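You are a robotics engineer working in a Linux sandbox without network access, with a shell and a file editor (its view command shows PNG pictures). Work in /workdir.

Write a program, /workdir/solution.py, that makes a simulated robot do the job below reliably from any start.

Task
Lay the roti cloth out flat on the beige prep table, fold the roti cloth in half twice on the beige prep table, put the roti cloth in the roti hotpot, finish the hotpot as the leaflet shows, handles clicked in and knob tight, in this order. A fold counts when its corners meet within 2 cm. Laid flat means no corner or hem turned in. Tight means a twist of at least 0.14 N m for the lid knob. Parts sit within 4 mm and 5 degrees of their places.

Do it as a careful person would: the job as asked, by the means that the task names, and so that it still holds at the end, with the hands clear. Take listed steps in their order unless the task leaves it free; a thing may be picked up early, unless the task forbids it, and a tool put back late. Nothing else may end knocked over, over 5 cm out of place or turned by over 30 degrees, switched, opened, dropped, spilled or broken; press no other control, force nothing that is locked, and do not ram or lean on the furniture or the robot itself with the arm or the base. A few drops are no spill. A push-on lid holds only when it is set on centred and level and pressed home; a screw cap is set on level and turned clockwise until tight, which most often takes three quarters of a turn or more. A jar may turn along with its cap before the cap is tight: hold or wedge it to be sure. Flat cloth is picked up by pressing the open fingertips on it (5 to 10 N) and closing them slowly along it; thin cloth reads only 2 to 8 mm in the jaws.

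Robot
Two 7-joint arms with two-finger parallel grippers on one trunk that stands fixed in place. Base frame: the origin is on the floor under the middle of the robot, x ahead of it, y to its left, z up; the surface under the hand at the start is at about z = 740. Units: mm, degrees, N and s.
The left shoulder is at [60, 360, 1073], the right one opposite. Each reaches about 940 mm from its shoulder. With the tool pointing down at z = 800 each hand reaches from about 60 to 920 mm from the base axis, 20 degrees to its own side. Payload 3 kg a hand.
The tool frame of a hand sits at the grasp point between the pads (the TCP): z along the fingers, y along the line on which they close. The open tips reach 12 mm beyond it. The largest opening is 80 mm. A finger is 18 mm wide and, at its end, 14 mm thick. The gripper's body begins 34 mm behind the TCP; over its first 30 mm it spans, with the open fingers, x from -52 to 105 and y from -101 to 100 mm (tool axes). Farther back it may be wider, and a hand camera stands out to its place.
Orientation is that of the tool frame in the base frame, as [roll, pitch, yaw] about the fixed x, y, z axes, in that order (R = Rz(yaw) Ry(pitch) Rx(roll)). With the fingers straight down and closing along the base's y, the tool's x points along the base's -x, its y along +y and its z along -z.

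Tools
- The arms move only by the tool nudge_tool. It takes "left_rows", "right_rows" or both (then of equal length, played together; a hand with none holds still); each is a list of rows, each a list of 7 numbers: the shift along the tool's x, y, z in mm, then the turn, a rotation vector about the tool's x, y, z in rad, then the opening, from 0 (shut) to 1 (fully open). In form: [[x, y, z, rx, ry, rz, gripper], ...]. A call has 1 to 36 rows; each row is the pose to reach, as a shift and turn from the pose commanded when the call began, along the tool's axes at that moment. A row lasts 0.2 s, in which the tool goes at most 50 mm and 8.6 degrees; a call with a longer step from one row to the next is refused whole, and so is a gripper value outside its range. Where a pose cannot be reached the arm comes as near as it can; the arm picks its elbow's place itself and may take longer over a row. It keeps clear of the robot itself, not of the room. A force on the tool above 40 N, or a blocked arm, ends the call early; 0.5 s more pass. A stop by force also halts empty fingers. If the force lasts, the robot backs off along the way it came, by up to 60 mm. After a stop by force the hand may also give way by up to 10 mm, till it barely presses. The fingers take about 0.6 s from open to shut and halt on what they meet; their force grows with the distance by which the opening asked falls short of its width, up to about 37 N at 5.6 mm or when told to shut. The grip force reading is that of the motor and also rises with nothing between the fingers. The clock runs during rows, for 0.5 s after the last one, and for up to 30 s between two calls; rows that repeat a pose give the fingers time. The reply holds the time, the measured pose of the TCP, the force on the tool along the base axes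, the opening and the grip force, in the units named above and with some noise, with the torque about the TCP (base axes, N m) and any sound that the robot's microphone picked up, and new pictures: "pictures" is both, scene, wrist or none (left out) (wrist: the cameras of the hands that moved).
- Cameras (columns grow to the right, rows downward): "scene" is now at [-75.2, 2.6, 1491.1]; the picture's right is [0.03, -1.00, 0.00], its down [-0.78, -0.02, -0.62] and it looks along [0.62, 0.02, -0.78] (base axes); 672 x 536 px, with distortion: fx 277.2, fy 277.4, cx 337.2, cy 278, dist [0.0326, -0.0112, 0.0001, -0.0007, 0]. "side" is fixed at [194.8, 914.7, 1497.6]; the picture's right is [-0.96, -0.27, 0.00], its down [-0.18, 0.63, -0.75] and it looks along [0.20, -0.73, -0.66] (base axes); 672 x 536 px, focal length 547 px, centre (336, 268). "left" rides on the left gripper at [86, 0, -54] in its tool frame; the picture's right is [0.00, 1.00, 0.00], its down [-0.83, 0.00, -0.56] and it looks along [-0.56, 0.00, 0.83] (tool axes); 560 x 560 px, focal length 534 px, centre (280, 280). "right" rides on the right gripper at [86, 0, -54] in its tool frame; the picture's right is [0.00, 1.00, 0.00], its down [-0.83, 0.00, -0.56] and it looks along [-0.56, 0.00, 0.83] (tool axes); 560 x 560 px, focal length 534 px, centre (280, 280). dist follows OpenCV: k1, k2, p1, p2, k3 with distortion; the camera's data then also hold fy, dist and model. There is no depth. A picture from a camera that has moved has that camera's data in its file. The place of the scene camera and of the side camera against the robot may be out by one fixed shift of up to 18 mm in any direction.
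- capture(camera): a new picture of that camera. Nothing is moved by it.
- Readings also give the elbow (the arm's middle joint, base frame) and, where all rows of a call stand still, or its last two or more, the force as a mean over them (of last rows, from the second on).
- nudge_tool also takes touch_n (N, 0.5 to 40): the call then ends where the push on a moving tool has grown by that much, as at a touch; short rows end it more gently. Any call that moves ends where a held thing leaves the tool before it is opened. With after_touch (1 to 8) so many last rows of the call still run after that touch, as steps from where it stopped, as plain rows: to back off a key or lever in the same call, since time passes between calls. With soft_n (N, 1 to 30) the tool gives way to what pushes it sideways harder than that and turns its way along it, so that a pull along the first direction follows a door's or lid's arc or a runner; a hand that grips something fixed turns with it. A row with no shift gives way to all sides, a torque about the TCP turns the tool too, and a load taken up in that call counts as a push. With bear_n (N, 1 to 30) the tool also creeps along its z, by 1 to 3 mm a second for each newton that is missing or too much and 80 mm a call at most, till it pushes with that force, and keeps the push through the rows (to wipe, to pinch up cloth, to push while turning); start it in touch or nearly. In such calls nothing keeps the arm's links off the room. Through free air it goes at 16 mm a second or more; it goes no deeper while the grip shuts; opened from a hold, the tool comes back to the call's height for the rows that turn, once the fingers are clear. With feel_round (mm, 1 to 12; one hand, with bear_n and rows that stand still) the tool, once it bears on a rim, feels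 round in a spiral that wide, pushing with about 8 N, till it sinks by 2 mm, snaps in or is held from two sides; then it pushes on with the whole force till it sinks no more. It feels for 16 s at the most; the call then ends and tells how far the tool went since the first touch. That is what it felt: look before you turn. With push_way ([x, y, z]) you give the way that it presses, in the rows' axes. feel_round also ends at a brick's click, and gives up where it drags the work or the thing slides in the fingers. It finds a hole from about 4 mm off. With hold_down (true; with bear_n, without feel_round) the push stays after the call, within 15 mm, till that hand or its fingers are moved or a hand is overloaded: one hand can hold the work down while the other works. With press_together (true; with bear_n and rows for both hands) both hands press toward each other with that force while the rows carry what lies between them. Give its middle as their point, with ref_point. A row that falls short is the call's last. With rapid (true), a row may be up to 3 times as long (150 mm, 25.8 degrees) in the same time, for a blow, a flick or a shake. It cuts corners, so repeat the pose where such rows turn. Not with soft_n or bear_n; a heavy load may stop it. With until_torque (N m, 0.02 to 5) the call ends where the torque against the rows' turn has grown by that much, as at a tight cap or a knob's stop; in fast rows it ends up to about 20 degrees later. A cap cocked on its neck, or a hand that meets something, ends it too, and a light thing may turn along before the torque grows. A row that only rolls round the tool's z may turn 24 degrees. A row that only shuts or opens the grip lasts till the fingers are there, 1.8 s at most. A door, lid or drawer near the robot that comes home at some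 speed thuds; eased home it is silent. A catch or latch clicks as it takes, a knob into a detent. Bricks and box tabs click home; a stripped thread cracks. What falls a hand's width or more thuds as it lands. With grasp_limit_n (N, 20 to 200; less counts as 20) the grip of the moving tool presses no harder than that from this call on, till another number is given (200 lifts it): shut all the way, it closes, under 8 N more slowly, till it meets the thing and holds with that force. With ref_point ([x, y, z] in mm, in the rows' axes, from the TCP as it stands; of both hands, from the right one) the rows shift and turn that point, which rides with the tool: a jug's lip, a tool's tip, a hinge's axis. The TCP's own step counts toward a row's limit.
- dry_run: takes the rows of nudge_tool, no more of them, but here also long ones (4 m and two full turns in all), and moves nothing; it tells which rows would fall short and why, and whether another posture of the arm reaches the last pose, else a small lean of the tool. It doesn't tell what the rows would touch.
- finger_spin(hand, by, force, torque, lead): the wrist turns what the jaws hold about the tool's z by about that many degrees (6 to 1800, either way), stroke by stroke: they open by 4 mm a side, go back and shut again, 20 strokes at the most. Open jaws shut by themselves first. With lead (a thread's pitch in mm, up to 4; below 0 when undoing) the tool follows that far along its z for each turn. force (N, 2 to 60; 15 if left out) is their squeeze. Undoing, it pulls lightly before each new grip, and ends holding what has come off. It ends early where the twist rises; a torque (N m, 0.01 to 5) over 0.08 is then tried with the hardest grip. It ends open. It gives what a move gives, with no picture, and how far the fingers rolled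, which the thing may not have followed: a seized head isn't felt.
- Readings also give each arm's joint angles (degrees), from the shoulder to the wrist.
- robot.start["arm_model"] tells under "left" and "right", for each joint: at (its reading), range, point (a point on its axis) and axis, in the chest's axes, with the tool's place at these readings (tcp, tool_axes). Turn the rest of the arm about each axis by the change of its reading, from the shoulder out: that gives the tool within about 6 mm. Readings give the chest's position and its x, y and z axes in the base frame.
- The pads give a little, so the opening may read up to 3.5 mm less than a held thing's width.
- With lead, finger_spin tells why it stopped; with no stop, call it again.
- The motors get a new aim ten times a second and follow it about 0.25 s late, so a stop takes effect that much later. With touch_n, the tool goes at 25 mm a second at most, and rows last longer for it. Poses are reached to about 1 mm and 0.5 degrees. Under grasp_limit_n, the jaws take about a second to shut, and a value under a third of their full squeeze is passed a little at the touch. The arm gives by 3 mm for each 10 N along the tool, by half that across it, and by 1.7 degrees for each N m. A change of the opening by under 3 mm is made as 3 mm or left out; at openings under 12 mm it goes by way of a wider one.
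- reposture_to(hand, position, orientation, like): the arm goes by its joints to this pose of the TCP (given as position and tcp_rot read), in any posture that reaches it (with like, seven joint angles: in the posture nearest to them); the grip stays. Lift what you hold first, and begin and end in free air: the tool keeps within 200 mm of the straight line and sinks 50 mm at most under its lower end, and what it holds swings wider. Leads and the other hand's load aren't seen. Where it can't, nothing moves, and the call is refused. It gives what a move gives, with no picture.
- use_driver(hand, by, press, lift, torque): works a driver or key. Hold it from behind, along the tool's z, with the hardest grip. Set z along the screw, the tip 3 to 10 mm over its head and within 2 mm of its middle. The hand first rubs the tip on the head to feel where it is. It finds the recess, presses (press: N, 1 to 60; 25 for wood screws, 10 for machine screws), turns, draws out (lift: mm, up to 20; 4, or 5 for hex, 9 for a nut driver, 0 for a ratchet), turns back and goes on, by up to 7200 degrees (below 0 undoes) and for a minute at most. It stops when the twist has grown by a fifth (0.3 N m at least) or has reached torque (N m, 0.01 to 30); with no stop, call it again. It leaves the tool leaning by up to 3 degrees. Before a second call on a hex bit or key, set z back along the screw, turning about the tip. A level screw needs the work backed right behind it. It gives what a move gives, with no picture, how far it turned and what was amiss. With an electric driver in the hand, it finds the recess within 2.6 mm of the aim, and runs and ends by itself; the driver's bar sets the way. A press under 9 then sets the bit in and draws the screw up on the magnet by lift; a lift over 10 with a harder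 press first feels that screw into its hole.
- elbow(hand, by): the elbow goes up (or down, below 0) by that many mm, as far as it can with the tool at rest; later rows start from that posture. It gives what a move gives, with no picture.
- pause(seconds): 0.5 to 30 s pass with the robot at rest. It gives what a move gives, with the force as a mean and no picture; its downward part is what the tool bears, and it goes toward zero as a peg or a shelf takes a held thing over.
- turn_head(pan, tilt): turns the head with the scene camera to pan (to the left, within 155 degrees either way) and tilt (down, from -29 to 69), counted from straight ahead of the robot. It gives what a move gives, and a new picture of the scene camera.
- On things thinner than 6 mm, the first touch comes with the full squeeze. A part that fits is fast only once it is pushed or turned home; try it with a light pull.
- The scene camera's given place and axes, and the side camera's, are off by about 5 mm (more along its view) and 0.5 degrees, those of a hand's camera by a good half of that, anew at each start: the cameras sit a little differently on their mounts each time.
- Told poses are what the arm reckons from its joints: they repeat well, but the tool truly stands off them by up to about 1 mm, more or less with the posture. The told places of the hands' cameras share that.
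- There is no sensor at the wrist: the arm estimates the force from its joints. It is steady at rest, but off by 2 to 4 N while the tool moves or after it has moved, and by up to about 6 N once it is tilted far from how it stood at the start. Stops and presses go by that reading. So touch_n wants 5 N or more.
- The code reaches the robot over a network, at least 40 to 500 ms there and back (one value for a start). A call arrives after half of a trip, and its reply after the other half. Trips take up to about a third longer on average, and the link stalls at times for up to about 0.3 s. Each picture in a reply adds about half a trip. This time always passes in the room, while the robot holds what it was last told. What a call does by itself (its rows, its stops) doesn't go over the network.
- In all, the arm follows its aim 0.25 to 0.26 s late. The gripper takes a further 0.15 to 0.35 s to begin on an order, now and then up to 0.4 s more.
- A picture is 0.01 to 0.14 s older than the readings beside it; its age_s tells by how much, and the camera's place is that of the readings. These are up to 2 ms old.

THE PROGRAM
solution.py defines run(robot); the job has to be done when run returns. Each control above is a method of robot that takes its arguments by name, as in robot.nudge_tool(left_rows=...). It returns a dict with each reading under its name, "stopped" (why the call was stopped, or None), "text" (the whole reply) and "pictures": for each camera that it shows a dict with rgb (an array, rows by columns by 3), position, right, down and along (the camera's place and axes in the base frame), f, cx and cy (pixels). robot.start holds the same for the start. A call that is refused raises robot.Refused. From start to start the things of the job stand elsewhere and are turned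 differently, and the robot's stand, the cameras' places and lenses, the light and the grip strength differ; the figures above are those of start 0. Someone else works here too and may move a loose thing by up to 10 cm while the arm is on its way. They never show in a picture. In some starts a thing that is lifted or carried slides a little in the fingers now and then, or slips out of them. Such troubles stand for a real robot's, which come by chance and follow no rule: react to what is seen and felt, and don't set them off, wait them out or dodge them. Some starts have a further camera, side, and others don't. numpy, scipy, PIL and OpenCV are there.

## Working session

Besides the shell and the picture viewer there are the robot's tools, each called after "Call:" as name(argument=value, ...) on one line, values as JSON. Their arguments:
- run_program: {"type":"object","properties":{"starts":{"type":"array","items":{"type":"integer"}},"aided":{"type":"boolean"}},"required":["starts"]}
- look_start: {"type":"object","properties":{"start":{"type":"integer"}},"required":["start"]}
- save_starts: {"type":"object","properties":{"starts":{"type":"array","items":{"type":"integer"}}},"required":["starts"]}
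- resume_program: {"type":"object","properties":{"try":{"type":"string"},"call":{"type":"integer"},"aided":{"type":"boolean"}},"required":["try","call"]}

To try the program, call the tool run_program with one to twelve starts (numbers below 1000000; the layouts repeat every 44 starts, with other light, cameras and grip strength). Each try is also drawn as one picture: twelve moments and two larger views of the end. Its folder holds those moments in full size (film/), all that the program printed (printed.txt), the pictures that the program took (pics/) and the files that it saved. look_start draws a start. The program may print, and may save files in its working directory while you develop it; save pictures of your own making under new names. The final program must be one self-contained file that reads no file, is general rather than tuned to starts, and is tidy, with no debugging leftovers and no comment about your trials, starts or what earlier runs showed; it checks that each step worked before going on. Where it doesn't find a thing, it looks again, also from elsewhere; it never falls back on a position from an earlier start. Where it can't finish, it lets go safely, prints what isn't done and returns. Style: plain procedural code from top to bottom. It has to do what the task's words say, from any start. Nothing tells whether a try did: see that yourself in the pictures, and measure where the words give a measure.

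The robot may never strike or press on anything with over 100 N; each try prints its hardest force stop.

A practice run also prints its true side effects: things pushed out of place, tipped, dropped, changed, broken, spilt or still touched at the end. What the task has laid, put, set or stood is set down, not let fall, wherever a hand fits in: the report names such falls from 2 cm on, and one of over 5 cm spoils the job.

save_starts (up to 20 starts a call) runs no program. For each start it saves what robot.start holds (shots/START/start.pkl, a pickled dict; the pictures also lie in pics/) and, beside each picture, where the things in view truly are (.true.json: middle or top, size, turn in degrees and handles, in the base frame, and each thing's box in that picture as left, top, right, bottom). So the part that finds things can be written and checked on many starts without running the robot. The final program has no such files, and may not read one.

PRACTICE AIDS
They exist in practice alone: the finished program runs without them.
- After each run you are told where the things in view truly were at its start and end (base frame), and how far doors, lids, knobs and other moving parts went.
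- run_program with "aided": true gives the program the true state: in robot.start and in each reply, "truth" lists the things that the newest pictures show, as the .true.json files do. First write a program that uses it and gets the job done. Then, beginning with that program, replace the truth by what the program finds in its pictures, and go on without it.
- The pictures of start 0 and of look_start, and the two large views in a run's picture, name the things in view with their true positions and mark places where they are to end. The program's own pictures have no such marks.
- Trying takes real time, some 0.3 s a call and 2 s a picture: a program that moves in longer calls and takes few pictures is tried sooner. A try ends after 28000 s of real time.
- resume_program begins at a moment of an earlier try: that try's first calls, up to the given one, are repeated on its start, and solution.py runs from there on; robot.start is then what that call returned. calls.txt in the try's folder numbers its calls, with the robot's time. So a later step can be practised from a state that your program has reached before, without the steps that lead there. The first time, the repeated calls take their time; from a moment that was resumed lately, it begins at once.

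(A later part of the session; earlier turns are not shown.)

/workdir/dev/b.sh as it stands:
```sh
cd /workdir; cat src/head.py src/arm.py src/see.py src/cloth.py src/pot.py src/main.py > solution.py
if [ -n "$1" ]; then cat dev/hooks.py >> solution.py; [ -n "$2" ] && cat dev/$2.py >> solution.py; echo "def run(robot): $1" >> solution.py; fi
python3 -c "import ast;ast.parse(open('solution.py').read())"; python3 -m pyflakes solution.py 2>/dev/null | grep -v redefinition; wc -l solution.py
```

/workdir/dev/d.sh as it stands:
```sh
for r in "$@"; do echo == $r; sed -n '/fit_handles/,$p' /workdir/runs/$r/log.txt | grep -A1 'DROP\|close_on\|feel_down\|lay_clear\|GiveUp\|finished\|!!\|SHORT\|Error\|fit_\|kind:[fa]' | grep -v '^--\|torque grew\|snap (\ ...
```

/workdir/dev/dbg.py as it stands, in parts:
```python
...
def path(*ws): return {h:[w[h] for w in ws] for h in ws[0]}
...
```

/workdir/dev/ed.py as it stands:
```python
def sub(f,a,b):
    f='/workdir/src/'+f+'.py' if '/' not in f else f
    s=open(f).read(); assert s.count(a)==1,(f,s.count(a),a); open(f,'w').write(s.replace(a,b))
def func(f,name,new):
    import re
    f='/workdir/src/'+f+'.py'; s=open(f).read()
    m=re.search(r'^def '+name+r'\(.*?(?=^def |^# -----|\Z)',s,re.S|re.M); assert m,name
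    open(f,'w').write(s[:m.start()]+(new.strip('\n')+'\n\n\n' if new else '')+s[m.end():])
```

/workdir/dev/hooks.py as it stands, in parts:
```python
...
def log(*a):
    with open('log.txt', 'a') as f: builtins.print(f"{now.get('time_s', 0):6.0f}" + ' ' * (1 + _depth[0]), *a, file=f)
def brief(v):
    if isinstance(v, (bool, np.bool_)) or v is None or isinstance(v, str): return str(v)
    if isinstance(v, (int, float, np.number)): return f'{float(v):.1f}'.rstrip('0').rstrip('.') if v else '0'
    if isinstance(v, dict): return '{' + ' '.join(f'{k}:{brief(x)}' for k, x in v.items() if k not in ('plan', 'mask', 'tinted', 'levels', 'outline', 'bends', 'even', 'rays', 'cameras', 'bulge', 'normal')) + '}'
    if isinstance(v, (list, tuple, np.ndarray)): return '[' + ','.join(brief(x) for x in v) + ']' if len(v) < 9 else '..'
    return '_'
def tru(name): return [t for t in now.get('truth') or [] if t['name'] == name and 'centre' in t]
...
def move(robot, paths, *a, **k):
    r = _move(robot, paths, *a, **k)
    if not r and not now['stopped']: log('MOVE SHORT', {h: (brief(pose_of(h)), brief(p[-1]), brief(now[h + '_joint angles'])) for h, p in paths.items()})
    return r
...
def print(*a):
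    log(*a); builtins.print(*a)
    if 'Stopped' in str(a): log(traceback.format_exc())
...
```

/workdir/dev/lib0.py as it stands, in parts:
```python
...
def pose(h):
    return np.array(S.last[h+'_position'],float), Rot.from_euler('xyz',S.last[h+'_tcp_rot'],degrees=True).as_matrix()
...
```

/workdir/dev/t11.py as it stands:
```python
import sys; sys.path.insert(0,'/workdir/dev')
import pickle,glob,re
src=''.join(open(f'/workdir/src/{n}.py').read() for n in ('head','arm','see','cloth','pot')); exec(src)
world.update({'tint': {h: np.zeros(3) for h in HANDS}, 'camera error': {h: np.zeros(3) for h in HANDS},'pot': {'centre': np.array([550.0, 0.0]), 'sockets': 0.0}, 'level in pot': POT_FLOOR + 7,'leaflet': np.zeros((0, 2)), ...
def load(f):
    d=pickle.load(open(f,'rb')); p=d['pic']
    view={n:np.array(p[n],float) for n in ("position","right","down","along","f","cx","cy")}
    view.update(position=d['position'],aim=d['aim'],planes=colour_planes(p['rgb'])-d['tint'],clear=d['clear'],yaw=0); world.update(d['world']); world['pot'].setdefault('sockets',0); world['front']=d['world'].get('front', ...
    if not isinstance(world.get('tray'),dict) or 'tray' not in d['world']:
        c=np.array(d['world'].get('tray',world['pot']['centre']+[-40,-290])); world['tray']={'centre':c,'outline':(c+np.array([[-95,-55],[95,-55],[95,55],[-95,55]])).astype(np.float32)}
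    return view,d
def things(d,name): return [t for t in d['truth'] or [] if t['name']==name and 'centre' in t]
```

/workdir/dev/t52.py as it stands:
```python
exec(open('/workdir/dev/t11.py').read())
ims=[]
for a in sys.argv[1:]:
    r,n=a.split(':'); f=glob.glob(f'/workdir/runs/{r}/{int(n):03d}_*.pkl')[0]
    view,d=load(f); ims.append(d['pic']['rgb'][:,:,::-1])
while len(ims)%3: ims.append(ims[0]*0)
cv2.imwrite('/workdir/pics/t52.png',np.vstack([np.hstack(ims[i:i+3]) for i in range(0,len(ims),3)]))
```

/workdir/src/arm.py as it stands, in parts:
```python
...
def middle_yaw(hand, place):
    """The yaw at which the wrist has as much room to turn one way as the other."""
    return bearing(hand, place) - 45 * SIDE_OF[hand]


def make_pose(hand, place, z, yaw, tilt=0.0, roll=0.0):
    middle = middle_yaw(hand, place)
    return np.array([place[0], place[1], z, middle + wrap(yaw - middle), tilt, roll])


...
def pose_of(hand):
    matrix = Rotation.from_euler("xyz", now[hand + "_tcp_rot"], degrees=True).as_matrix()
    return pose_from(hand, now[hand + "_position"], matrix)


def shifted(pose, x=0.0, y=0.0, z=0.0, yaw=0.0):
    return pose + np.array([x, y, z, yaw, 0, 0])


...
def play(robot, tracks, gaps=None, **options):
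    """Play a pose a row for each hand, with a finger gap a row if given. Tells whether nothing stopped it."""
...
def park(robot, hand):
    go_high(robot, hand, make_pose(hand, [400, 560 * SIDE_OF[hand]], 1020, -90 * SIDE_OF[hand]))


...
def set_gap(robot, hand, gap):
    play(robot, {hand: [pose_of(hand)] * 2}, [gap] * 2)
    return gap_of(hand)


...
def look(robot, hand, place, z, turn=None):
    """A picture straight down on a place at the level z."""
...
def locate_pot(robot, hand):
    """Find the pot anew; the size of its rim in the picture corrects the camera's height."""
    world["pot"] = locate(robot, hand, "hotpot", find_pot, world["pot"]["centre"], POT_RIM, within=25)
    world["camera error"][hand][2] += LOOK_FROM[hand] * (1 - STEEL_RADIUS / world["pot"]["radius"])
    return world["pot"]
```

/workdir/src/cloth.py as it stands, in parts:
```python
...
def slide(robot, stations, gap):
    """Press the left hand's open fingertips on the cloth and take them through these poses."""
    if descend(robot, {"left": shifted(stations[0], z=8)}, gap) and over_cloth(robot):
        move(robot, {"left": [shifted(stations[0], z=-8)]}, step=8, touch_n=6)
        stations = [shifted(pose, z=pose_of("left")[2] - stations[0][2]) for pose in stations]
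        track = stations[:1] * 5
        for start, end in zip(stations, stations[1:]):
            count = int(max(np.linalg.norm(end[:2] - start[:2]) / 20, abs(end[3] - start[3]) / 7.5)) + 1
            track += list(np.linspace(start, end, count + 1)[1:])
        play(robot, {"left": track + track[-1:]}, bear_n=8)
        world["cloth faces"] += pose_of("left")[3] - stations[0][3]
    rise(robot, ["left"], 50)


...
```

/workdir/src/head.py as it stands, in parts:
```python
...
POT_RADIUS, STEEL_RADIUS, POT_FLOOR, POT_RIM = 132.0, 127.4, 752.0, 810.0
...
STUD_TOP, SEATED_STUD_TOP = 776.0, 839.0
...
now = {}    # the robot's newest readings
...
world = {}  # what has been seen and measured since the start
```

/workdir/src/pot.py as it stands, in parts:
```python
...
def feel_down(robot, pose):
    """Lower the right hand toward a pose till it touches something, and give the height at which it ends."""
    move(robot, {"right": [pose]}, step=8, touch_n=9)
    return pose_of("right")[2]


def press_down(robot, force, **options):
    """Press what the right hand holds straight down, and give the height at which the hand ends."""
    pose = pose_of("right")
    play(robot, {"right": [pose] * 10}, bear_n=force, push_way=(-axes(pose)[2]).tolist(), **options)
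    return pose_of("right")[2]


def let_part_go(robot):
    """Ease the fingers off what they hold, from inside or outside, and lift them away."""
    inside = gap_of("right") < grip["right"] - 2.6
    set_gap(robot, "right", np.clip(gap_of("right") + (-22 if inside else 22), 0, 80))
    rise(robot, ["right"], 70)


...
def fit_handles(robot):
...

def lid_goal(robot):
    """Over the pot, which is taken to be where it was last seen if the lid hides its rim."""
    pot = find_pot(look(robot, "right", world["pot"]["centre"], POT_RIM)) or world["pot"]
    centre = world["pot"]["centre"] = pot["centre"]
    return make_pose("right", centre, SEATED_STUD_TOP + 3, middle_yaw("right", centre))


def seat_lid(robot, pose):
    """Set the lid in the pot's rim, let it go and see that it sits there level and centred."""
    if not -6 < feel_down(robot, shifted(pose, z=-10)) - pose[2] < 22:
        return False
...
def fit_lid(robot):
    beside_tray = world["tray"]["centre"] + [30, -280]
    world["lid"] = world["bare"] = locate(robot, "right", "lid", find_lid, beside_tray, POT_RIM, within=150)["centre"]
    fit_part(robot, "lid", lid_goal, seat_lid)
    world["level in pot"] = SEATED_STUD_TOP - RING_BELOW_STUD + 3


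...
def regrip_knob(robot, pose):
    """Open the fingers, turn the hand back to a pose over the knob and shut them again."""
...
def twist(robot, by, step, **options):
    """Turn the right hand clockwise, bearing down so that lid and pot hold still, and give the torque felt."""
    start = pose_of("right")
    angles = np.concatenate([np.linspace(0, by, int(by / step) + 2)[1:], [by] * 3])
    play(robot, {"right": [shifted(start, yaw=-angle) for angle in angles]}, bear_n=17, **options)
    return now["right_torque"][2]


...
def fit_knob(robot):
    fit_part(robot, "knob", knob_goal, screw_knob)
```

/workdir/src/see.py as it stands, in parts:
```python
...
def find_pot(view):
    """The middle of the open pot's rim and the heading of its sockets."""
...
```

```bash
cd /workdir; for s in 201 222 225; do grep -B1 -A4 "!!.*force" runs/099_start$s/log.txt | cut -c1-200; echo; done; grep -h -A1 "!!.*force on" runs/089*/log.txt runs/098*/log.txt | cut -c1-130; python3 dev/t52.py 099_start221:37 099_start221:38 099_start201:14 099_start222:16 099_start225:17 099_start225:16
```

```text
    88    #13 cloth a=0.73 [462,429] P100 D76 P97 W100 box [266.1,259.5,-136.2] ('[[532,568,742],[621,482,741],[471,252,741],[294,452,741]]', 0.75, 774.0) (call 36)
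    92    !! stopped in row 3 (left hand): the force on the tool passed its limit at 40 N (the readings are from after the stop); the commanded pose is now the measured one (call 40)
   102    slide [498,412,-90] [491,409,-90] gap 80 
   105    #15 cloth a=0.90 [456,449] P100 D100 P96 W100 box [280.1,266.1,-131.4] ('[[438,640,748],[631,465,741],[468,253,741],[282,443,741]]', 0.91, 755.0) (call 44)
   124    slide [433,453,-180] [452,405,-90] gap 80 
   127    #17 cloth a=0.96 [457,438] P97 W100 P100 D100 box [273.4,272.7,-40.9] ('[[266,426,748],[442,629,741],[651,451,741],[472,255,741]]', 0.98, 752.0) (call 53)

   117    #15 cloth a=0.97 [449,363] P100 W100 P100 D100 box [278.1,272.9,-4.5] ('[[307,239,741],[324,510,741],[597,487,741],[559,217,741]]', 0.98, 754.0) (call 46)
   123    !! stopped in row 3 (left hand): the force on the tool passed its limit at 40 N (the readings are from after the stop); the commanded pose is now the measured one (call 50)
   138    slide [430,376,-40] [458,369,90] gap 80 
   146    reposture left [82.5,-48.6,-50.8,137.6,-60.7,104.4,-46.5] [-5.2,-28.5,17.7,142.5,-27.6,70.1,-74.7]
   149    #17 cloth a=0.98 [456,398] D100 P100 W100 P100 box [275.6,273.8,124.9] ('[[642,367,741],[420,208,741],[267,436,741],[485,585,741]]', 0.99, 749.0) (call 56)
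   149    diag 3.3

   119    #16 cloth a=0.83 [468,409] W100 P100 D100 P100 box [269.6,270,-26.4] ('[[287,342,741],[400,571,741],[646,456,741],[473,252,741]]', 0.86, 755.0) (call 47)
   125    !! stopped in row 3 (left hand): the force on the tool passed its limit at 40 N (the readings are from after the stop); the commanded pose is now the measured one (call 51)
   143    slide [433,491,-78] [473,335,90] gap 80 
   150    reposture left [73.1,-47.2,-50.6,138.2,-63.2,98.7,-54.6] [-16.2,-28.7,20.3,143.2,-27.6,63.9,-82.5]
   153    #18 cloth a=0.95 [463,446] D100 P100 W100 P100 box [276.4,275.8,144] ('[[645,475,741],[487,253,741],[282,429,741],[427,635,741]]', 0.97, 757.0) (call 57)
   175    slide [490,444,0] [454,409,-90] gap 80 

   103    !! stopped in row 6 (left hand): the force on the tool passed its limit at 40 N (the readings are from after the stop); 
   106    slide [380,385,-16] [470,256,90] gap 80 OFF [380.8,384.3,803.1,-15.6,-0.1,-0.1]
--
   118    !! stopped in row 3 (left hand): the force on the tool passed its limit at 40 N (the readings are from after the stop); 
   120    !! stopped in row 5 (left hand): the force on the tool passed its limit at 40 N (the readings are from after the stop); 
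   123    slide [380,384,-16] [471,256,90] gap 80 OFF [380.5,384.9,802.7,-16.1,-0.1,-0]
--
    92    !! stopped in row 3 (left hand): the force on the tool passed its limit at 40 N (the readings are from after the stop); 
   107    slide [380,554,-7] [454,402,90] gap 80 
--
   390    !! stopped in row 1 (right hand): the force on the tool passed its limit at 40 N (the readings are from after the stop);
   392    -> [471.1,-540.7,778.6,21.1,-0.7,-0.8] gaps 79.7 5.1
--
   163    !! stopped in row 7 (left hand): the force on the tool passed its limit at 40 N (the readings are from after the stop); 
   166    slide [436,490,-90] [373,434,-134] gap 80 OFF [435.9,490.5,802.5,-90,0,0]
--
   182    !! stopped in row 1 (left hand): the force on the tool passed its limit at 40 N (the readings are from after the stop); 
   183    slide [435,490,-90] [374,433,-134] gap 80 
--
   141    !! stopped in row 1 (left hand): the force on the tool passed its limit at 40 N (the readings are from after the stop); 
   142    slide [464,437,-90] [406,423,-135] gap 80 
```

View /workdir/pics/t52.png

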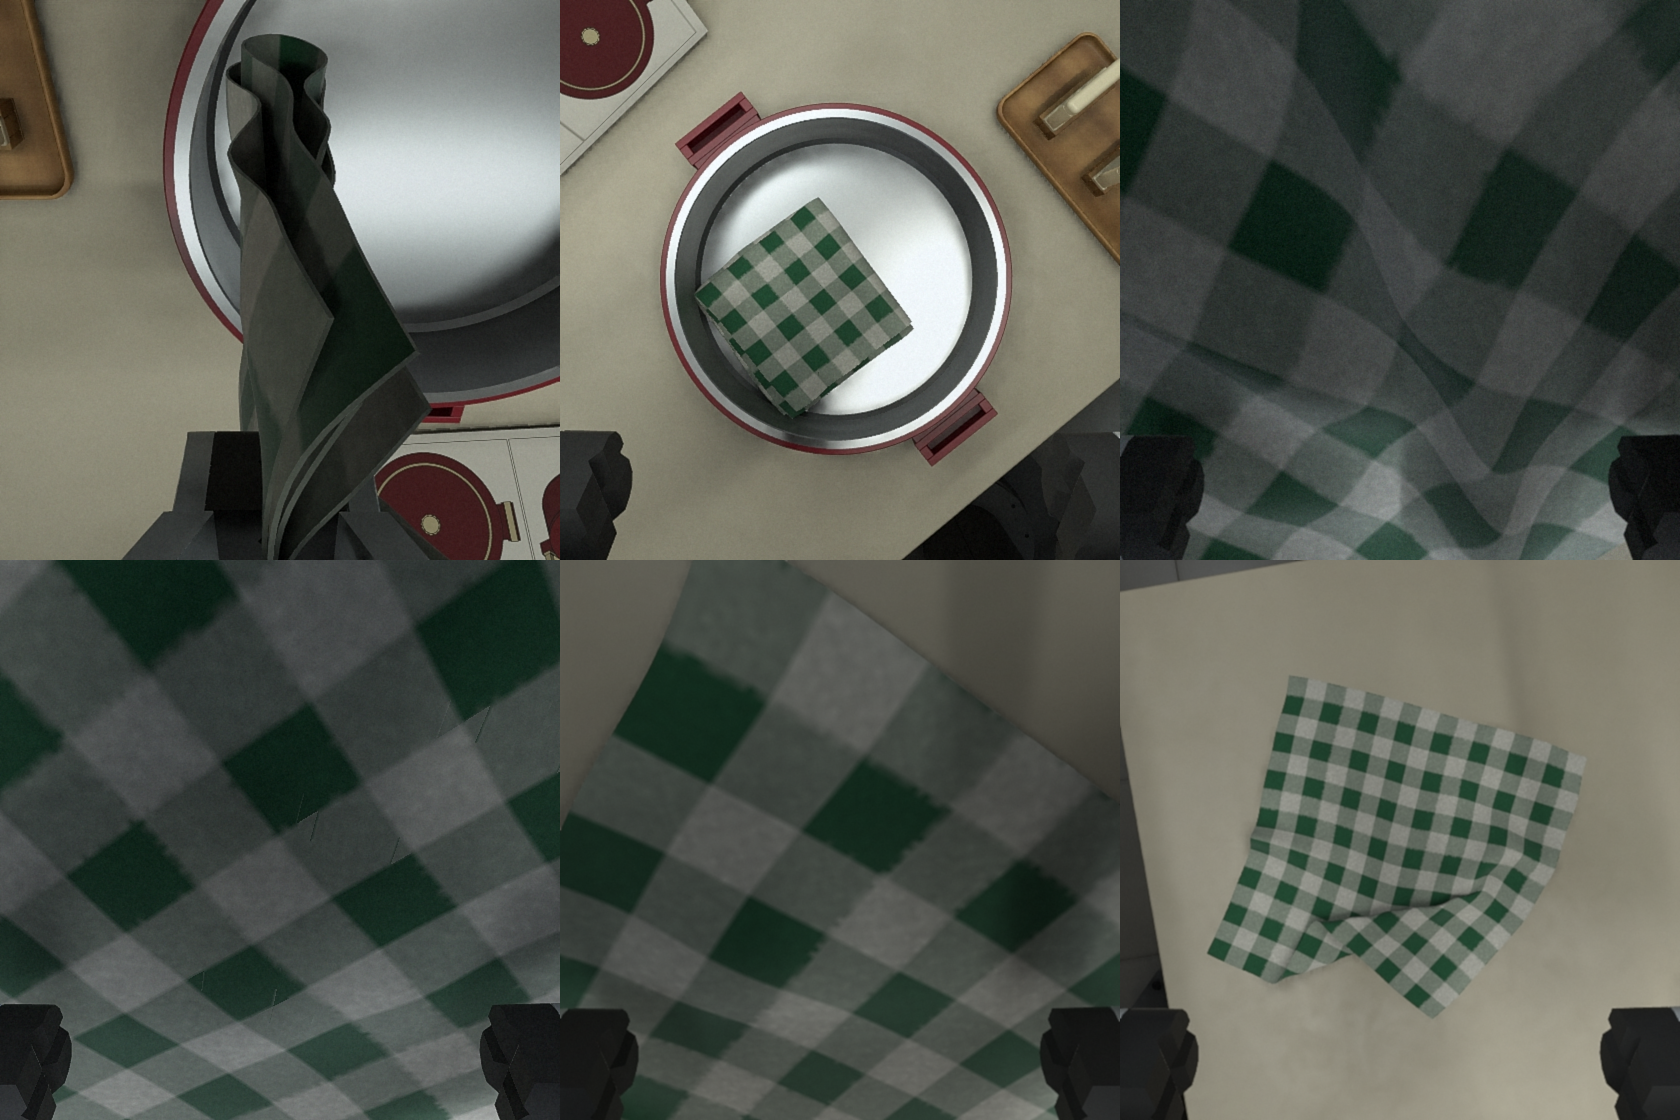

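```bash
cd /workdir; cat dev/r.py; cat > dev/x10.py <<'E'
def touch_test(robot):
    p0 = pose_of('left'); log('start', brief(p0), brief(now['left_joint angles']))
    for step, depth in ((8, 16), (4, 16), (3, 16), (3, 14), (2, 14), (8, 16), (4, 16), (3, 14)):
        move(robot, {'left': [p0]}, hold=2)
        move(robot, {'left': [shifted(p0, z=-depth)]}, step=step, touch_n=6)
        log(step, depth, brief(pose_of('left')), brief(now['left_ft_force']), str(now['stopped'])[:70])
        play(robot, {'left': [pose_of('left')] * 5}, bear_n=8)
        log('   bear', brief(pose_of('left')), brief(now['left_ft_force']), str(now['stopped'])[:70])
E
python3 dev/r.py touch_test x10 099_start201:14
```

```text
# usage: r.py BODY OVERRIDES run_start:view ... : builds a solution that resumes from these saved views
import sys,glob,pickle,subprocess,re
body,x=sys.argv[1],sys.argv[2]; saved={}
for spec in sys.argv[3:]:
    run,n=spec.split(':'); d=pickle.load(open(glob.glob(f'/workdir/runs/{run}/{int(n):03d}_*.pkl')[0],'rb'))
    t=[float(l.split()[1]) for l in open(f'/workdir/runs/{run}/calls.txt') if l.split()[0]==str(d['call'])][0]
    w=d['world']; w['cloth']=d['aim']
    saved[t]=(pickle.dumps(w),d['call']); print(run,'call',d['call'],'t',t)
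subprocess.run(['sh','/workdir/dev/b.sh',f"dev(robot, {body}, *SAVED[min(SAVED, key=lambda t: abs(t - robot.start['time_s']))])",x if x!='-' else ''])
open('/workdir/solution.py','a').write(f'SAVED = {saved!r}\n')
1559 solution.py
099_start201 call 39 t 92.4
```

Call:
resume_program(try="099_start201", call=39, aided=true)

```text
start 201: the program ran to its end; ended at 127 s after 24 calls; force stops 0; side effects: roti cloth is still touched; picture: runs/100_start201/film.png
truly, at the start (base frame, mm): roti cloth middle [500.0, 176.0, 752.0], its own corners [[405.0, 164.0, 741.0], [462.0, 241.0, 741.0], [610.0, 284.0, 741.0], [565.0, 96.0, 741.0]], 39% lying open; beige prep table top [645.0, -130.0, 740.0], turned -90.0 degrees; roti hotpot top [474.0, -60.0, 752.0], turned 58.0 degrees; roti hotpot middle [474.0, -60.0, 775.0], turned 58.0 degrees; hotpot lid middle [532.0, -637.0, 758.0], turned 169.0 degrees; lid knob middle [345.0, -352.0, 758.0], turned -94.0 degrees; hotpot handle middle [393.0, -355.0, 778.0], turned -94.0 degrees; hotpot handle middle [457.0, -359.0, 778.0], turned -94.0 degrees; handle tray middle [405.0, -356.0, 750.0], turned -94.0 degrees; hotpot leaflet middle [793.0, 13.0, 873.0], turned -90.0 degrees
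truly, at the end (base frame, mm): roti cloth middle [465.0, 442.0, 746.0], its own corners [[532.0, 568.0, 742.0], [622.0, 483.0, 741.0], [472.0, 253.0, 741.0], [294.0, 452.0, 741.0]], 75% lying open; roti hotpot top [474.0, -60.0, 752.0], turned 58.0 degrees; roti hotpot middle [474.0, -60.0, 775.0], turned 58.0 degrees; hotpot lid middle [532.0, -637.0, 758.0], turned 169.0 degrees; lid knob middle [345.0, -352.0, 758.0], turned -94.0 degrees; hotpot handle middle [393.0, -355.0, 778.0], turned -94.0 degrees; hotpot handle middle [457.0, -359.0, 778.0], turned -94.0 degrees; handle tray middle [405.0, -356.0, 750.0], turned -94.0 degrees; small tiffin tray middle [825.0, 470.0, 471.0], turned -90.0 degrees
```

```bash
cd /workdir; cat runs/100_start201/log.txt | cut -c1-200
```

```text
    92  start [497.8,411.6,764.9,-90.2,-0.2,-0.3] [-37.4,25.9,23.4,143.7,-38.3,16,-69]
    95  8 16 [498.9,411.2,754.4,-90.2,-0.2,-0.2] [-0.5,-0.7,0.5] stopped in row 4 (left hand): the force on the tool changed by as much
    97     bear [498.9,411.2,754,-90.2,-0.2,0.1] [-1.5,-1.2,8] None
    99  4 16 [498.1,412,754.3,-90.2,-0.2,-0.1] [0.1,-0.8,1.3] stopped in row 4 (left hand): the force on the tool changed by as much
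   101     bear [498.3,412.1,754,-90.2,-0.2,0.1] [0.9,-1.1,7.1] None
   104  3 16 [498,411.2,754.5,-90.1,-0.3,-0.3] [0.4,-1.4,-1] stopped in row 5 (left hand): the force on the tool changed by as much
   105     bear [498.5,411.4,753.9,-90.2,-0.2,0.1] [-0.3,-2.4,8.3] None
   108  3 14 [497.7,411,754.5,-90.2,-0.4,-0.4] [0,-0.9,0.1] stopped in row 5 (left hand): the force on the tool changed by as much
   110     bear [498.3,411.3,754.1,-90.2,-0.3,0] [0.4,-1.9,7.2] None
   113  2 14 [497.7,411.2,754.3,-90.2,-0.4,-0.4] [0.4,-1.1,1.7] stopped in row 7 (left hand): the force on the tool changed by as much
   114     bear [498,411.4,753.8,-90.2,0,0.1] [-0.5,-1.8,7.1] None
   117  8 16 [497.6,410.9,754.4,-90.2,-0.5,-0.3] [0.9,-1.1,-0.5] stopped in row 3 (left hand): the force on the tool changed by as much
   118     bear [498.5,411.4,753.9,-90.2,-0.4,0] [-0.1,-1.9,7.1] None
   121  4 16 [498.1,412.4,754.5,-90.1,0,-0.3] [0.9,-1.1,0.1] stopped in row 4 (left hand): the force on the tool changed by as much
   123     bear [498.6,411.7,754,-90.2,0,0.1] [-0.2,-2.5,8] None
   126  3 14 [499.2,412,754.4,-90.1,-0.1,-0.2] [0.2,-1,0.6] stopped in row 5 (left hand): the force on the tool changed by as much
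   127     bear [498.8,411.8,753.9,-90.2,-0.1,0.1] [-0.1,-1.6,7.5] None
   127  END cpu 1 {left:[-2,1,3.1] right:[0,0,0]}
```

```bash
cd /workdir; python3 - <<'E'
import sys; sys.path.insert(0,'/workdir/dev')
from ed import *
sub('cloth','[shifted(stations[0], z=-8)]}, step=8, touch_n=6)','[shifted(stations[0], z=-8)]}, step=3, touch_n=6)')
func('pot','lid_goal','''
def lid_goal(robot):
    """Over the pot. While the lid lies on it and hides its rim, the pot is taken to be where it was last seen."""
    pot = find_pot(look(robot, "right", world["pot"]["centre"], POT_RIM))
    if pot is None:
        covered = np.linalg.norm(world["lid"] - world["pot"]["centre"]) < 2 * POT_RADIUS
        pot = world["pot"] if covered else locate_pot(robot, "right")
    centre = world["pot"]["centre"] = pot["centre"]
    return make_pose("right", centre, SEATED_STUD_TOP + 3, middle_yaw("right", centre))
''')
E
cat > dev/x11.py <<'E'
def screw_knob(robot, pose):
    if not -5 < feel_down(robot, shifted(pose, z=-9)) - pose[2] < 22:
        return False
    if press_down(robot, 8) > pose[2] + 1.5:
        press_down(robot, 8, feel_round=3)
    if not regrip_knob(robot, shifted(pose, z=-1.5, yaw=135)):
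        set_gap(robot, "right", 54)
        return False
    twist(robot, 230, 16, until_torque=0.3); let_part_go(robot)
    return True
def assembly(robot):
    now.update(robot.capture(camera='scene')); t = tru('roti hotpot')[0]; world['pot'] = {'centre': np.array(t['centre'][:2]), 'sockets': t['yaw'] + 90}
    world['level in pot'] = 752.0
    T = [x for x in now['truth'] if x['name'] == 'beige prep table']; log(T)
    world['front'] = T[0]['centre'][0] - 400 if T and 'centre' in T[0] else t['centre'][0] - 290
    park(robot, 'left'); fit_handles(robot); fit_lid(robot); fit_knob(robot); park(robot, 'right'); log('finished')
E
python3 - <<'E'
import pickle
d=pickle.load(open('/workdir/runs/099_start201/002_locate.pkl','rb')); print([t for t in d['truth'] if 'table' in t['name']])
d=pickle.load(open('/workdir/runs/099_start201/008_locate.pkl','rb')); print(d['world']['front'])
E
grep -c "left the tool" runs/0[6-9]*/log.txt | grep -v ":0" | sed 's,runs/,,; s,/log.txt,,' | tr '\n' ' '
```

```text
[{'name': 'beige prep table', 'top': [645.0, -130.0, 740.0], 'size': [1580.0, 780.0], 'yaw': -90.0}]
065_start16:1 066_start14:1 066_start15:1 066_start8:1 068_start46:1 068_start50:1 070_start7:1 078_start12:1 078_start17:1 078_start22:1 078_start8:1 088_start10:1 089_start27:1 089_start31:2 089_start35:1 090_start16:2 090_start32:1 091_start49:1 092_start46:1 093_start46:1 093_start49:1 094_start46:1 094_start49:2 095_start46:2 095_start51:3 095_start52:2 096_start50:1 096_start76:1 098_start120:1 098_start36:2 098_start37:1 098_start39:1 098_start57:1 099_start224:2 099_start225:2 Traceback (most recent call last):
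  File "<stdin>", line 3, in <module>
FileNotFoundError: [Errno 2] No such file or directory: '/workdir/runs/099_start201/008_locate.pkl'
```

```bash
cd /workdir; sed -i "s/world\['front'\] = .*/world['front'] = T[0]['top'][0] - 390/; s/; log(T)//" dev/x11.py; sh dev/b.sh "dev(robot, assembly)" x11
```

```text
1570 solution.py
```

Call:
run_program(starts=[228,229,230,231,232,233,234,235,236,237,238,239], aided=true)

```text
start 228: the program ran to its end; ended at 200 s after 90 calls; force stops 0; side effects: none; picture: runs/101_start228/film.png
truly, at the start (base frame, mm): roti cloth middle [398.0, 225.0, 752.0], its own corners [[312.0, 236.0, 741.0], [356.0, 271.0, 770.0], [520.0, 300.0, 741.0], [416.0, 121.0, 741.0]], 35% lying open; beige prep table top [645.0, -80.0, 740.0], turned -90.0 degrees; roti hotpot top [469.0, 8.0, 752.0], turned 131.0 degrees; roti hotpot middle [469.0, 8.0, 775.0], turned 131.0 degrees; hotpot lid middle [517.0, -590.0, 758.0], turned 147.0 degrees; lid knob middle [382.0, -284.0, 758.0], turned -97.0 degrees; hotpot handle middle [430.0, -290.0, 778.0], turned -97.0 degrees; hotpot handle middle [493.0, -297.0, 778.0], turned -97.0 degrees; hotpot leaflet middle [806.0, 83.0, 873.0], turned -94.0 degrees; handle tray middle [442.0, -291.0, 750.0], turned -97.0 degrees
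truly, at the end (base frame, mm): roti cloth middle [398.0, 225.0, 752.0], its own corners [[312.0, 236.0, 741.0], [356.0, 271.0, 770.0], [520.0, 300.0, 741.0], [416.0, 121.0, 741.0]], 35% lying open; beige prep table top [645.0, -80.0, 740.0], turned -90.0 degrees; roti hotpot top [472.0, 10.0, 752.0], turned 131.0 degrees; roti hotpot middle [472.0, 10.0, 775.0], turned 131.0 degrees; hotpot lid middle [473.0, 12.0, 821.0], turned -126.0 degrees; lid knob middle [473.0, 12.0, 847.0], turned 120.0 degrees; hotpot handle middle [584.0, 109.0, 813.0], turned -49.0 degrees; hotpot handle middle [360.0, -88.0, 813.0], turned -49.0 degrees; handle tray middle [442.0, -291.0, 750.0], turned -97.0 degrees

start 229: the program ran to its end; ended at 201 s after 93 calls; force stops 0; side effects: none; picture: runs/101_start229/film.png
truly, at the start (base frame, mm): roti cloth middle [486.0, 201.0, 756.0], its own corners [[405.0, 234.0, 741.0], [506.0, 265.0, 741.0], [633.0, 205.0, 741.0], [472.0, 124.0, 740.0]], 31% lying open; beige prep table top [645.0, -80.0, 740.0], turned -90.0 degrees; roti hotpot top [432.0, -3.0, 752.0], turned -126.0 degrees; roti hotpot middle [432.0, -3.0, 775.0], turned -126.0 degrees; hotpot lid middle [489.0, -641.0, 758.0], turned -47.0 degrees; lid knob middle [396.0, -289.0, 758.0], turned -86.0 degrees; hotpot handle middle [444.0, -286.0, 778.0], turned -86.0 degrees; hotpot handle middle [508.0, -281.0, 778.0], turned -86.0 degrees; handle tray middle [456.0, -285.0, 750.0], turned -86.0 degrees; hotpot leaflet middle [754.0, 54.0, 873.0], turned -90.0 degrees
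truly, at the end (base frame, mm): roti cloth middle [486.0, 201.0, 756.0], its own corners [[405.0, 234.0, 741.0], [506.0, 265.0, 741.0], [633.0, 205.0, 741.0], [472.0, 123.0, 740.0]], 31% lying open; beige prep table top [645.0, -80.0, 740.0], turned -90.0 degrees; roti hotpot top [431.0, -2.0, 752.0], turned -125.0 degrees; roti hotpot middle [431.0, -2.0, 775.0], turned -125.0 degrees; hotpot lid middle [432.0, 0.0, 821.0], turned 41.0 degrees; lid knob middle [432.0, 0.0, 847.0], turned 131.0 degrees; hotpot handle middle [554.0, -88.0, 813.0], turned -125.0 degrees; hotpot handle middle [309.0, 83.0, 813.0], turned -125.0 degrees; handle tray middle [456.0, -285.0, 750.0], turned -86.0 degrees

start 230: the program ran to its end; ended at 196 s after 90 calls; force stops 0; side effects: none; picture: runs/101_start230/film.png
truly, at the start (base frame, mm): roti cloth middle [548.0, 149.0, 754.0], its own corners [[430.0, 142.0, 741.0], [539.0, 191.0, 741.0], [687.0, 211.0, 741.0], [540.0, 94.0, 741.0]], 36% lying open; beige prep table top [695.0, -130.0, 740.0], turned -90.0 degrees; roti hotpot top [540.0, -53.0, 752.0], turned -99.0 degrees; roti hotpot middle [540.0, -53.0, 775.0], turned -99.0 degrees; hotpot lid middle [486.0, -624.0, 758.0], turned 178.0 degrees; lid knob middle [412.0, -356.0, 758.0], turned -87.0 degrees; hotpot handle middle [460.0, -353.0, 778.0], turned -87.0 degrees; hotpot handle middle [523.0, -350.0, 778.0], turned -87.0 degrees; handle tray middle [472.0, -352.0, 750.0], turned -87.0 degrees
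truly, at the end (base frame, mm): roti cloth middle [548.0, 149.0, 754.0], its own corners [[430.0, 142.0, 741.0], [539.0, 191.0, 741.0], [687.0, 211.0, 741.0], [540.0, 93.0, 741.0]], 36% lying open; roti hotpot top [543.0, -55.0, 752.0], turned -98.0 degrees; roti hotpot middle [543.0, -55.0, 775.0], turned -98.0 degrees; hotpot lid middle [545.0, -54.0, 821.0], turned -105.0 degrees; lid knob middle [545.0, -54.0, 847.0], turned 120.0 degrees; hotpot handle middle [691.0, -74.0, 813.0], turned -98.0 degrees; hotpot handle middle [396.0, -35.0, 813.0], turned -97.0 degrees; handle tray middle [472.0, -352.0, 750.0], turned -87.0 degrees

start 231: the program ran to its end; ended at 196 s after 90 calls; force stops 0; side effects: none; picture: runs/101_start231/film.png
truly, at the start (base frame, mm): roti cloth middle [599.0, 141.0, 752.0], its own corners [[510.0, 161.0, 741.0], [605.0, 184.0, 740.0], [747.0, 162.0, 741.0], [664.0, 59.0, 741.0]], 32% lying open; beige prep table top [795.0, -130.0, 740.0], turned -90.0 degrees; roti hotpot top [607.0, -68.0, 752.0], turned -82.0 degrees; roti hotpot middle [607.0, -68.0, 775.0], turned -82.0 degrees; hotpot lid middle [667.0, -611.0, 758.0], turned 103.0 degrees; lid knob middle [493.0, -318.0, 758.0], turned -79.0 degrees; hotpot handle middle [540.0, -309.0, 778.0], turned -79.0 degrees; hotpot handle middle [603.0, -297.0, 778.0], turned -79.0 degrees; handle tray middle [552.0, -307.0, 750.0], turned -79.0 degrees
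truly, at the end (base frame, mm): roti cloth middle [599.0, 141.0, 752.0], its own corners [[510.0, 161.0, 741.0], [605.0, 184.0, 740.0], [747.0, 162.0, 741.0], [664.0, 59.0, 741.0]], 32% lying open; beige prep table top [795.0, -130.0, 740.0], turned -90.0 degrees; roti hotpot top [614.0, -66.0, 752.0], turned -82.0 degrees; roti hotpot middle [614.0, -66.0, 775.0], turned -82.0 degrees; hotpot lid middle [616.0, -66.0, 821.0], turned 177.0 degrees; lid knob middle [616.0, -66.0, 847.0], turned 124.0 degrees; hotpot handle middle [467.0, -86.0, 813.0], turned -82.0 degrees; hotpot handle middle [762.0, -46.0, 813.0], turned -82.0 degrees; handle tray middle [552.0, -307.0, 750.0], turned -79.0 degrees

start 232: the program ran to its end; ended at 220 s after 91 calls; force stops 0; side effects: none; picture: runs/101_start232/film.png
truly, at the start (base frame, mm): roti cloth middle [462.0, 198.0, 756.0], its own corners [[377.0, 229.0, 741.0], [458.0, 263.0, 741.0], [615.0, 233.0, 741.0], [445.0, 137.0, 741.0]], 36% lying open; beige prep table top [695.0, -130.0, 740.0], turned -90.0 degrees; roti hotpot top [531.0, -64.0, 752.0], turned 64.0 degrees; roti hotpot middle [531.0, -64.0, 775.0], turned 64.0 degrees; hotpot lid middle [551.0, -644.0, 758.0], turned 173.0 degrees; lid knob middle [429.0, -354.0, 758.0], turned -80.0 degrees; hotpot handle middle [476.0, -346.0, 778.0], turned -80.0 degrees; hotpot handle middle [539.0, -334.0, 778.0], turned -80.0 degrees; handle tray middle [488.0, -343.0, 750.0], turned -80.0 degrees
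truly, at the end (base frame, mm): roti cloth middle [462.0, 198.0, 756.0], its own corners [[377.0, 229.0, 741.0], [458.0, 263.0, 741.0], [615.0, 233.0, 741.0], [445.0, 137.0, 741.0]], 36% lying open; beige prep table top [695.0, -130.0, 740.0], turned -90.0 degrees; roti hotpot top [534.0, -67.0, 752.0], turned 61.0 degrees; roti hotpot middle [534.0, -67.0, 775.0], turned 61.0 degrees; hotpot lid middle [534.0, -65.0, 821.0], turned -113.0 degrees; lid knob middle [534.0, -65.0, 847.0], turned 127.0 degrees; hotpot handle middle [664.0, -139.0, 813.0], turned -120.0 degrees; hotpot handle middle [403.0, 5.0, 813.0], turned -119.0 degrees; handle tray middle [488.0, -343.0, 750.0], turned -80.0 degrees

start 233: the program ran to its end; ended at 228 s after 105 calls; force stops 0; side effects: none; picture: runs/101_start233/film.png
truly, at the start (base frame, mm): roti cloth middle [597.0, 242.0, 757.0], its own corners [[490.0, 256.0, 741.0], [597.0, 293.0, 741.0], [724.0, 276.0, 741.0], [570.0, 204.0, 741.0]], 32% lying open; beige prep table top [745.0, -80.0, 740.0], turned -90.0 degrees; roti hotpot top [525.0, 4.0, 752.0], turned -156.0 degrees; roti hotpot middle [525.0, 4.0, 775.0], turned -156.0 degrees; hotpot lid middle [570.0, -635.0, 758.0], turned 163.0 degrees; lid knob middle [493.0, -286.0, 758.0], turned -89.0 degrees; hotpot handle middle [541.0, -286.0, 778.0], turned -89.0 degrees; hotpot handle middle [605.0, -285.0, 778.0], turned -89.0 degrees; handle tray middle [553.0, -286.0, 750.0], turned -89.0 degrees; hotpot leaflet middle [877.0, 91.0, 873.0], turned -75.0 degrees
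truly, at the end (base frame, mm): roti cloth middle [597.0, 242.0, 757.0], its own corners [[490.0, 256.0, 741.0], [597.0, 293.0, 741.0], [724.0, 276.0, 741.0], [570.0, 204.0, 741.0]], 32% lying open; beige prep table top [745.0, -80.0, 740.0], turned -90.0 degrees; roti hotpot top [523.0, 5.0, 752.0], turned -158.0 degrees; roti hotpot middle [523.0, 5.0, 775.0], turned -158.0 degrees; hotpot lid middle [524.0, 7.0, 821.0], turned -109.0 degrees; lid knob middle [524.0, 7.0, 847.0], turned 124.0 degrees; hotpot handle middle [467.0, 143.0, 813.0], turned -158.0 degrees; hotpot handle middle [579.0, -133.0, 813.0], turned -158.0 degrees; handle tray middle [553.0, -286.0, 750.0], turned -89.0 degrees

start 234: the program ran to its end; ended at 206 s after 90 calls; force stops 0; side effects: none; picture: runs/101_start234/film.png
truly, at the start (base frame, mm): roti cloth middle [462.0, 83.0, 757.0], its own corners [[378.0, 107.0, 741.0], [496.0, 131.0, 741.0], [607.0, 115.0, 741.0], [461.0, 22.0, 741.0]], 29% lying open; beige prep table top [695.0, -180.0, 740.0], turned -90.0 degrees; roti hotpot top [531.0, -106.0, 752.0], turned 132.0 degrees; roti hotpot middle [531.0, -106.0, 775.0], turned 132.0 degrees; hotpot lid middle [530.0, -651.0, 758.0], turned 27.0 degrees; lid knob middle [435.0, -400.0, 758.0], turned -90.0 degrees; hotpot handle middle [483.0, -400.0, 778.0], turned -90.0 degrees; hotpot handle middle [547.0, -400.0, 778.0], turned -90.0 degrees; handle tray middle [495.0, -400.0, 750.0], turned -90.0 degrees; hotpot leaflet middle [860.0, -43.0, 873.0], turned -89.0 degrees
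truly, at the end (base frame, mm): roti cloth middle [462.0, 82.0, 755.0], its own corners [[378.0, 107.0, 741.0], [496.0, 131.0, 741.0], [607.0, 115.0, 741.0], [464.0, 31.0, 741.0]], 31% lying open; beige prep table top [695.0, -180.0, 740.0], turned -90.0 degrees; roti hotpot top [536.0, -106.0, 752.0], turned 131.0 degrees; roti hotpot middle [536.0, -106.0, 775.0], turned 131.0 degrees; hotpot lid middle [537.0, -104.0, 821.0], turned 106.0 degrees; lid knob middle [537.0, -104.0, 847.0], turned 113.0 degrees; hotpot handle middle [649.0, -8.0, 813.0], turned -49.0 degrees; hotpot handle middle [424.0, -204.0, 813.0], turned -49.0 degrees; handle tray middle [495.0, -400.0, 750.0], turned -90.0 degrees

start 235: the program ran to its end; ended at 201 s after 103 calls; force stops 0; side effects: none; picture: runs/101_start235/film.png
truly, at the start (base frame, mm): roti cloth middle [447.0, 116.0, 754.0], its own corners [[356.0, 139.0, 741.0], [438.0, 172.0, 741.0], [597.0, 157.0, 741.0], [464.0, -5.0, 741.0]], 40% lying open; beige prep table top [645.0, -180.0, 740.0], turned -90.0 degrees; roti hotpot top [485.0, -134.0, 752.0], turned 78.0 degrees; roti hotpot middle [485.0, -134.0, 775.0], turned 78.0 degrees; hotpot lid middle [392.0, -677.0, 758.0], turned -92.0 degrees; lid knob middle [356.0, -394.0, 758.0], turned -81.0 degrees; hotpot handle middle [404.0, -387.0, 778.0], turned -81.0 degrees; hotpot handle middle [467.0, -377.0, 778.0], turned -81.0 degrees; hotpot leaflet middle [811.0, -12.0, 873.0], turned -98.0 degrees; handle tray middle [415.0, -385.0, 750.0], turned -81.0 degrees
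truly, at the end (base frame, mm): roti cloth middle [447.0, 116.0, 754.0], its own corners [[356.0, 139.0, 741.0], [438.0, 172.0, 741.0], [597.0, 157.0, 741.0], [464.0, -5.0, 741.0]], 40% lying open; beige prep table top [645.0, -180.0, 740.0], turned -90.0 degrees; roti hotpot top [493.0, -136.0, 752.0], turned 78.0 degrees; roti hotpot middle [493.0, -136.0, 775.0], turned 78.0 degrees; hotpot lid middle [494.0, -135.0, 821.0], turned -19.0 degrees; lid knob middle [494.0, -135.0, 847.0], turned -53.0 degrees; hotpot handle middle [347.0, -106.0, 813.0], turned -101.0 degrees; hotpot handle middle [639.0, -166.0, 813.0], turned -102.0 degrees; handle tray middle [415.0, -385.0, 750.0], turned -81.0 degrees

start 236: the program ran to its end; ended at 212 s after 94 calls; force stops 0; side effects: none; picture: runs/101_start236/film.png
truly, at the start (base frame, mm): roti cloth middle [696.0, 238.0, 755.0], its own corners [[586.0, 252.0, 741.0], [688.0, 285.0, 741.0], [826.0, 284.0, 741.0], [729.0, 120.0, 741.0]], 35% lying open; beige prep table top [795.0, -80.0, 740.0], turned -90.0 degrees; roti hotpot top [617.0, 20.0, 752.0], turned 145.0 degrees; roti hotpot middle [617.0, 20.0, 775.0], turned 145.0 degrees; hotpot lid middle [625.0, -593.0, 758.0], turned -160.0 degrees; lid knob middle [536.0, -298.0, 758.0], turned -90.0 degrees; hotpot handle middle [584.0, -298.0, 778.0], turned -90.0 degrees; hotpot handle middle [648.0, -298.0, 778.0], turned -90.0 degrees; handle tray middle [596.0, -298.0, 750.0], turned -90.0 degrees
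truly, at the end (base frame, mm): roti cloth middle [696.0, 238.0, 755.0], its own corners [[586.0, 252.0, 741.0], [688.0, 285.0, 741.0], [826.0, 284.0, 741.0], [729.0, 120.0, 741.0]], 35% lying open; beige prep table top [795.0, -80.0, 740.0], turned -90.0 degrees; roti hotpot top [599.0, 2.0, 752.0], turned 142.0 degrees; roti hotpot middle [599.0, 2.0, 775.0], turned 142.0 degrees; hotpot lid middle [599.0, 4.0, 821.0], turned -80.0 degrees; lid knob middle [599.0, 4.0, 847.0], turned -97.0 degrees; hotpot handle middle [507.0, -115.0, 813.0], turned -38.0 degrees; hotpot handle middle [692.0, 119.0, 813.0], turned -38.0 degrees; handle tray middle [596.0, -298.0, 750.0], turned -90.0 degrees

start 237: the program ran to its end; ended at 254 s after 105 calls; force stops 0; side effects: none; picture: runs/101_start237/film.png
truly, at the start (base frame, mm): roti cloth middle [489.0, 65.0, 755.0], its own corners [[406.0, 84.0, 741.0], [474.0, 126.0, 741.0], [649.0, 30.0, 741.0], [473.0, 20.0, 773.0]], 34% lying open; beige prep table top [645.0, -230.0, 740.0], turned -90.0 degrees; roti hotpot top [491.0, -150.0, 752.0], turned -173.0 degrees; roti hotpot middle [491.0, -150.0, 775.0], turned -173.0 degrees; hotpot lid middle [454.0, -727.0, 758.0], turned 8.0 degrees; lid knob middle [366.0, -419.0, 758.0], turned -88.0 degrees; hotpot handle middle [414.0, -417.0, 778.0], turned -88.0 degrees; hotpot handle middle [478.0, -415.0, 778.0], turned -88.0 degrees; handle tray middle [426.0, -417.0, 750.0], turned -88.0 degrees; hotpot leaflet middle [787.0, -11.0, 873.0], turned -86.0 degrees
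truly, at the end (base frame, mm): roti cloth middle [491.0, 64.0, 753.0], its own corners [[406.0, 84.0, 741.0], [474.0, 126.0, 741.0], [649.0, 29.0, 741.0], [526.0, -4.0, 762.0]], 33% lying open; beige prep table top [645.0, -230.0, 740.0], turned -90.0 degrees; roti hotpot top [494.0, -151.0, 752.0], turned -176.0 degrees; roti hotpot middle [494.0, -151.0, 775.0], turned -176.0 degrees; hotpot lid middle [495.0, -149.0, 821.0], turned 90.0 degrees; lid knob middle [495.0, -149.0, 847.0], turned -157.0 degrees; hotpot handle middle [482.0, -2.0, 813.0], turned -175.0 degrees; hotpot handle middle [505.0, -299.0, 813.0], turned -176.0 degrees; handle tray middle [427.0, -417.0, 750.0], turned -88.0 degrees

start 238: the program ran to its end; ended at 235 s after 103 calls; force stops 0; side effects: none; picture: runs/101_start238/film.png
truly, at the start (base frame, mm): roti cloth middle [453.0, 283.0, 754.0], its own corners [[365.0, 278.0, 741.0], [448.0, 323.0, 741.0], [581.0, 346.0, 741.0], [493.0, 237.0, 745.0]], 35% lying open; beige prep table top [645.0, -30.0, 740.0], turned -90.0 degrees; roti hotpot top [474.0, 43.0, 752.0], turned 133.0 degrees; roti hotpot middle [474.0, 43.0, 775.0], turned 133.0 degrees; hotpot lid middle [470.0, -539.0, 758.0], turned -29.0 degrees; lid knob middle [358.0, -244.0, 758.0], turned -89.0 degrees; hotpot handle middle [406.0, -243.0, 778.0], turned -89.0 degrees; hotpot handle middle [470.0, -242.0, 778.0], turned -89.0 degrees; handle tray middle [418.0, -243.0, 750.0], turned -89.0 degrees; hotpot leaflet middle [809.0, 129.0, 873.0], turned -92.0 degrees
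truly, at the end (base frame, mm): roti cloth middle [453.0, 283.0, 754.0], its own corners [[365.0, 278.0, 741.0], [448.0, 323.0, 741.0], [581.0, 346.0, 741.0], [493.0, 237.0, 745.0]], 35% lying open; beige prep table top [645.0, -30.0, 740.0], turned -90.0 degrees; roti hotpot top [476.0, 44.0, 752.0], turned 133.0 degrees; roti hotpot middle [476.0, 44.0, 775.0], turned 133.0 degrees; hotpot lid middle [476.0, 46.0, 821.0], turned 61.0 degrees; lid knob middle [476.0, 46.0, 847.0], turned -139.0 degrees; hotpot handle middle [585.0, 145.0, 813.0], turned -47.0 degrees; hotpot handle middle [367.0, -57.0, 813.0], turned -47.0 degrees; handle tray middle [418.0, -243.0, 750.0], turned -89.0 degrees

start 239: the program ran to its end; ended at 208 s after 104 calls; force stops 0; side effects: none; picture: runs/101_start239/film.png
truly, at the start (base frame, mm): roti cloth middle [466.0, 204.0, 753.0], its own corners [[376.0, 195.0, 741.0], [443.0, 239.0, 741.0], [579.0, 278.0, 741.0], [559.0, 165.0, 757.0]], 28% lying open; beige prep table top [645.0, -130.0, 740.0], turned -90.0 degrees; roti hotpot top [434.0, -55.0, 752.0], turned -95.0 degrees; roti hotpot middle [434.0, -55.0, 775.0], turned -95.0 degrees; hotpot lid middle [457.0, -641.0, 758.0], turned -152.0 degrees; lid knob middle [369.0, -292.0, 758.0], turned -116.0 degrees; hotpot handle middle [412.0, -313.0, 778.0], turned -116.0 degrees; hotpot handle middle [469.0, -341.0, 778.0], turned -116.0 degrees; handle tray middle [423.0, -318.0, 750.0], turned -116.0 degrees; hotpot leaflet middle [809.0, 74.0, 873.0], turned -99.0 degrees
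truly, at the end (base frame, mm): roti cloth middle [466.0, 204.0, 753.0], its own corners [[376.0, 195.0, 741.0], [443.0, 239.0, 741.0], [579.0, 278.0, 741.0], [559.0, 165.0, 757.0]], 28% lying open; beige prep table top [645.0, -130.0, 740.0], turned -90.0 degrees; roti hotpot top [435.0, -56.0, 752.0], turned -94.0 degrees; roti hotpot middle [435.0, -56.0, 775.0], turned -94.0 degrees; hotpot lid middle [435.0, -55.0, 821.0], turned -68.0 degrees; lid knob middle [435.0, -55.0, 847.0], turned -171.0 degrees; hotpot handle middle [287.0, -45.0, 813.0], turned -94.0 degrees; hotpot handle middle [584.0, -67.0, 813.0], turned -94.0 degrees; handle tray middle [423.0, -319.0, 750.0], turned -116.0 degrees
```

```bash
cd /workdir; for r in runs/101*; do n=$(grep -c "left the tool" $r/log.txt); t=$(grep -c " take " $r/log.txt); echo "$r slips $n takes $t"; [ $t -gt 4 ] && sh dev/d.sh $(basename $r) | tail -n +4; done
```

```text
runs/101_start228 slips 0 takes 4
runs/101_start229 slips 0 takes 4
runs/101_start230 slips 0 takes 4
runs/101_start231 slips 0 takes 4
runs/101_start232 slips 0 takes 4
runs/101_start233 slips 0 takes 4
runs/101_start234 slips 0 takes 4
runs/101_start235 slips 0 takes 4
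runs/101_start236 slips 0 takes 4
runs/101_start237 slips 1 takes 4
runs/101_start238 slips 0 takes 4
runs/101_start239 slips 0 takes 4
```

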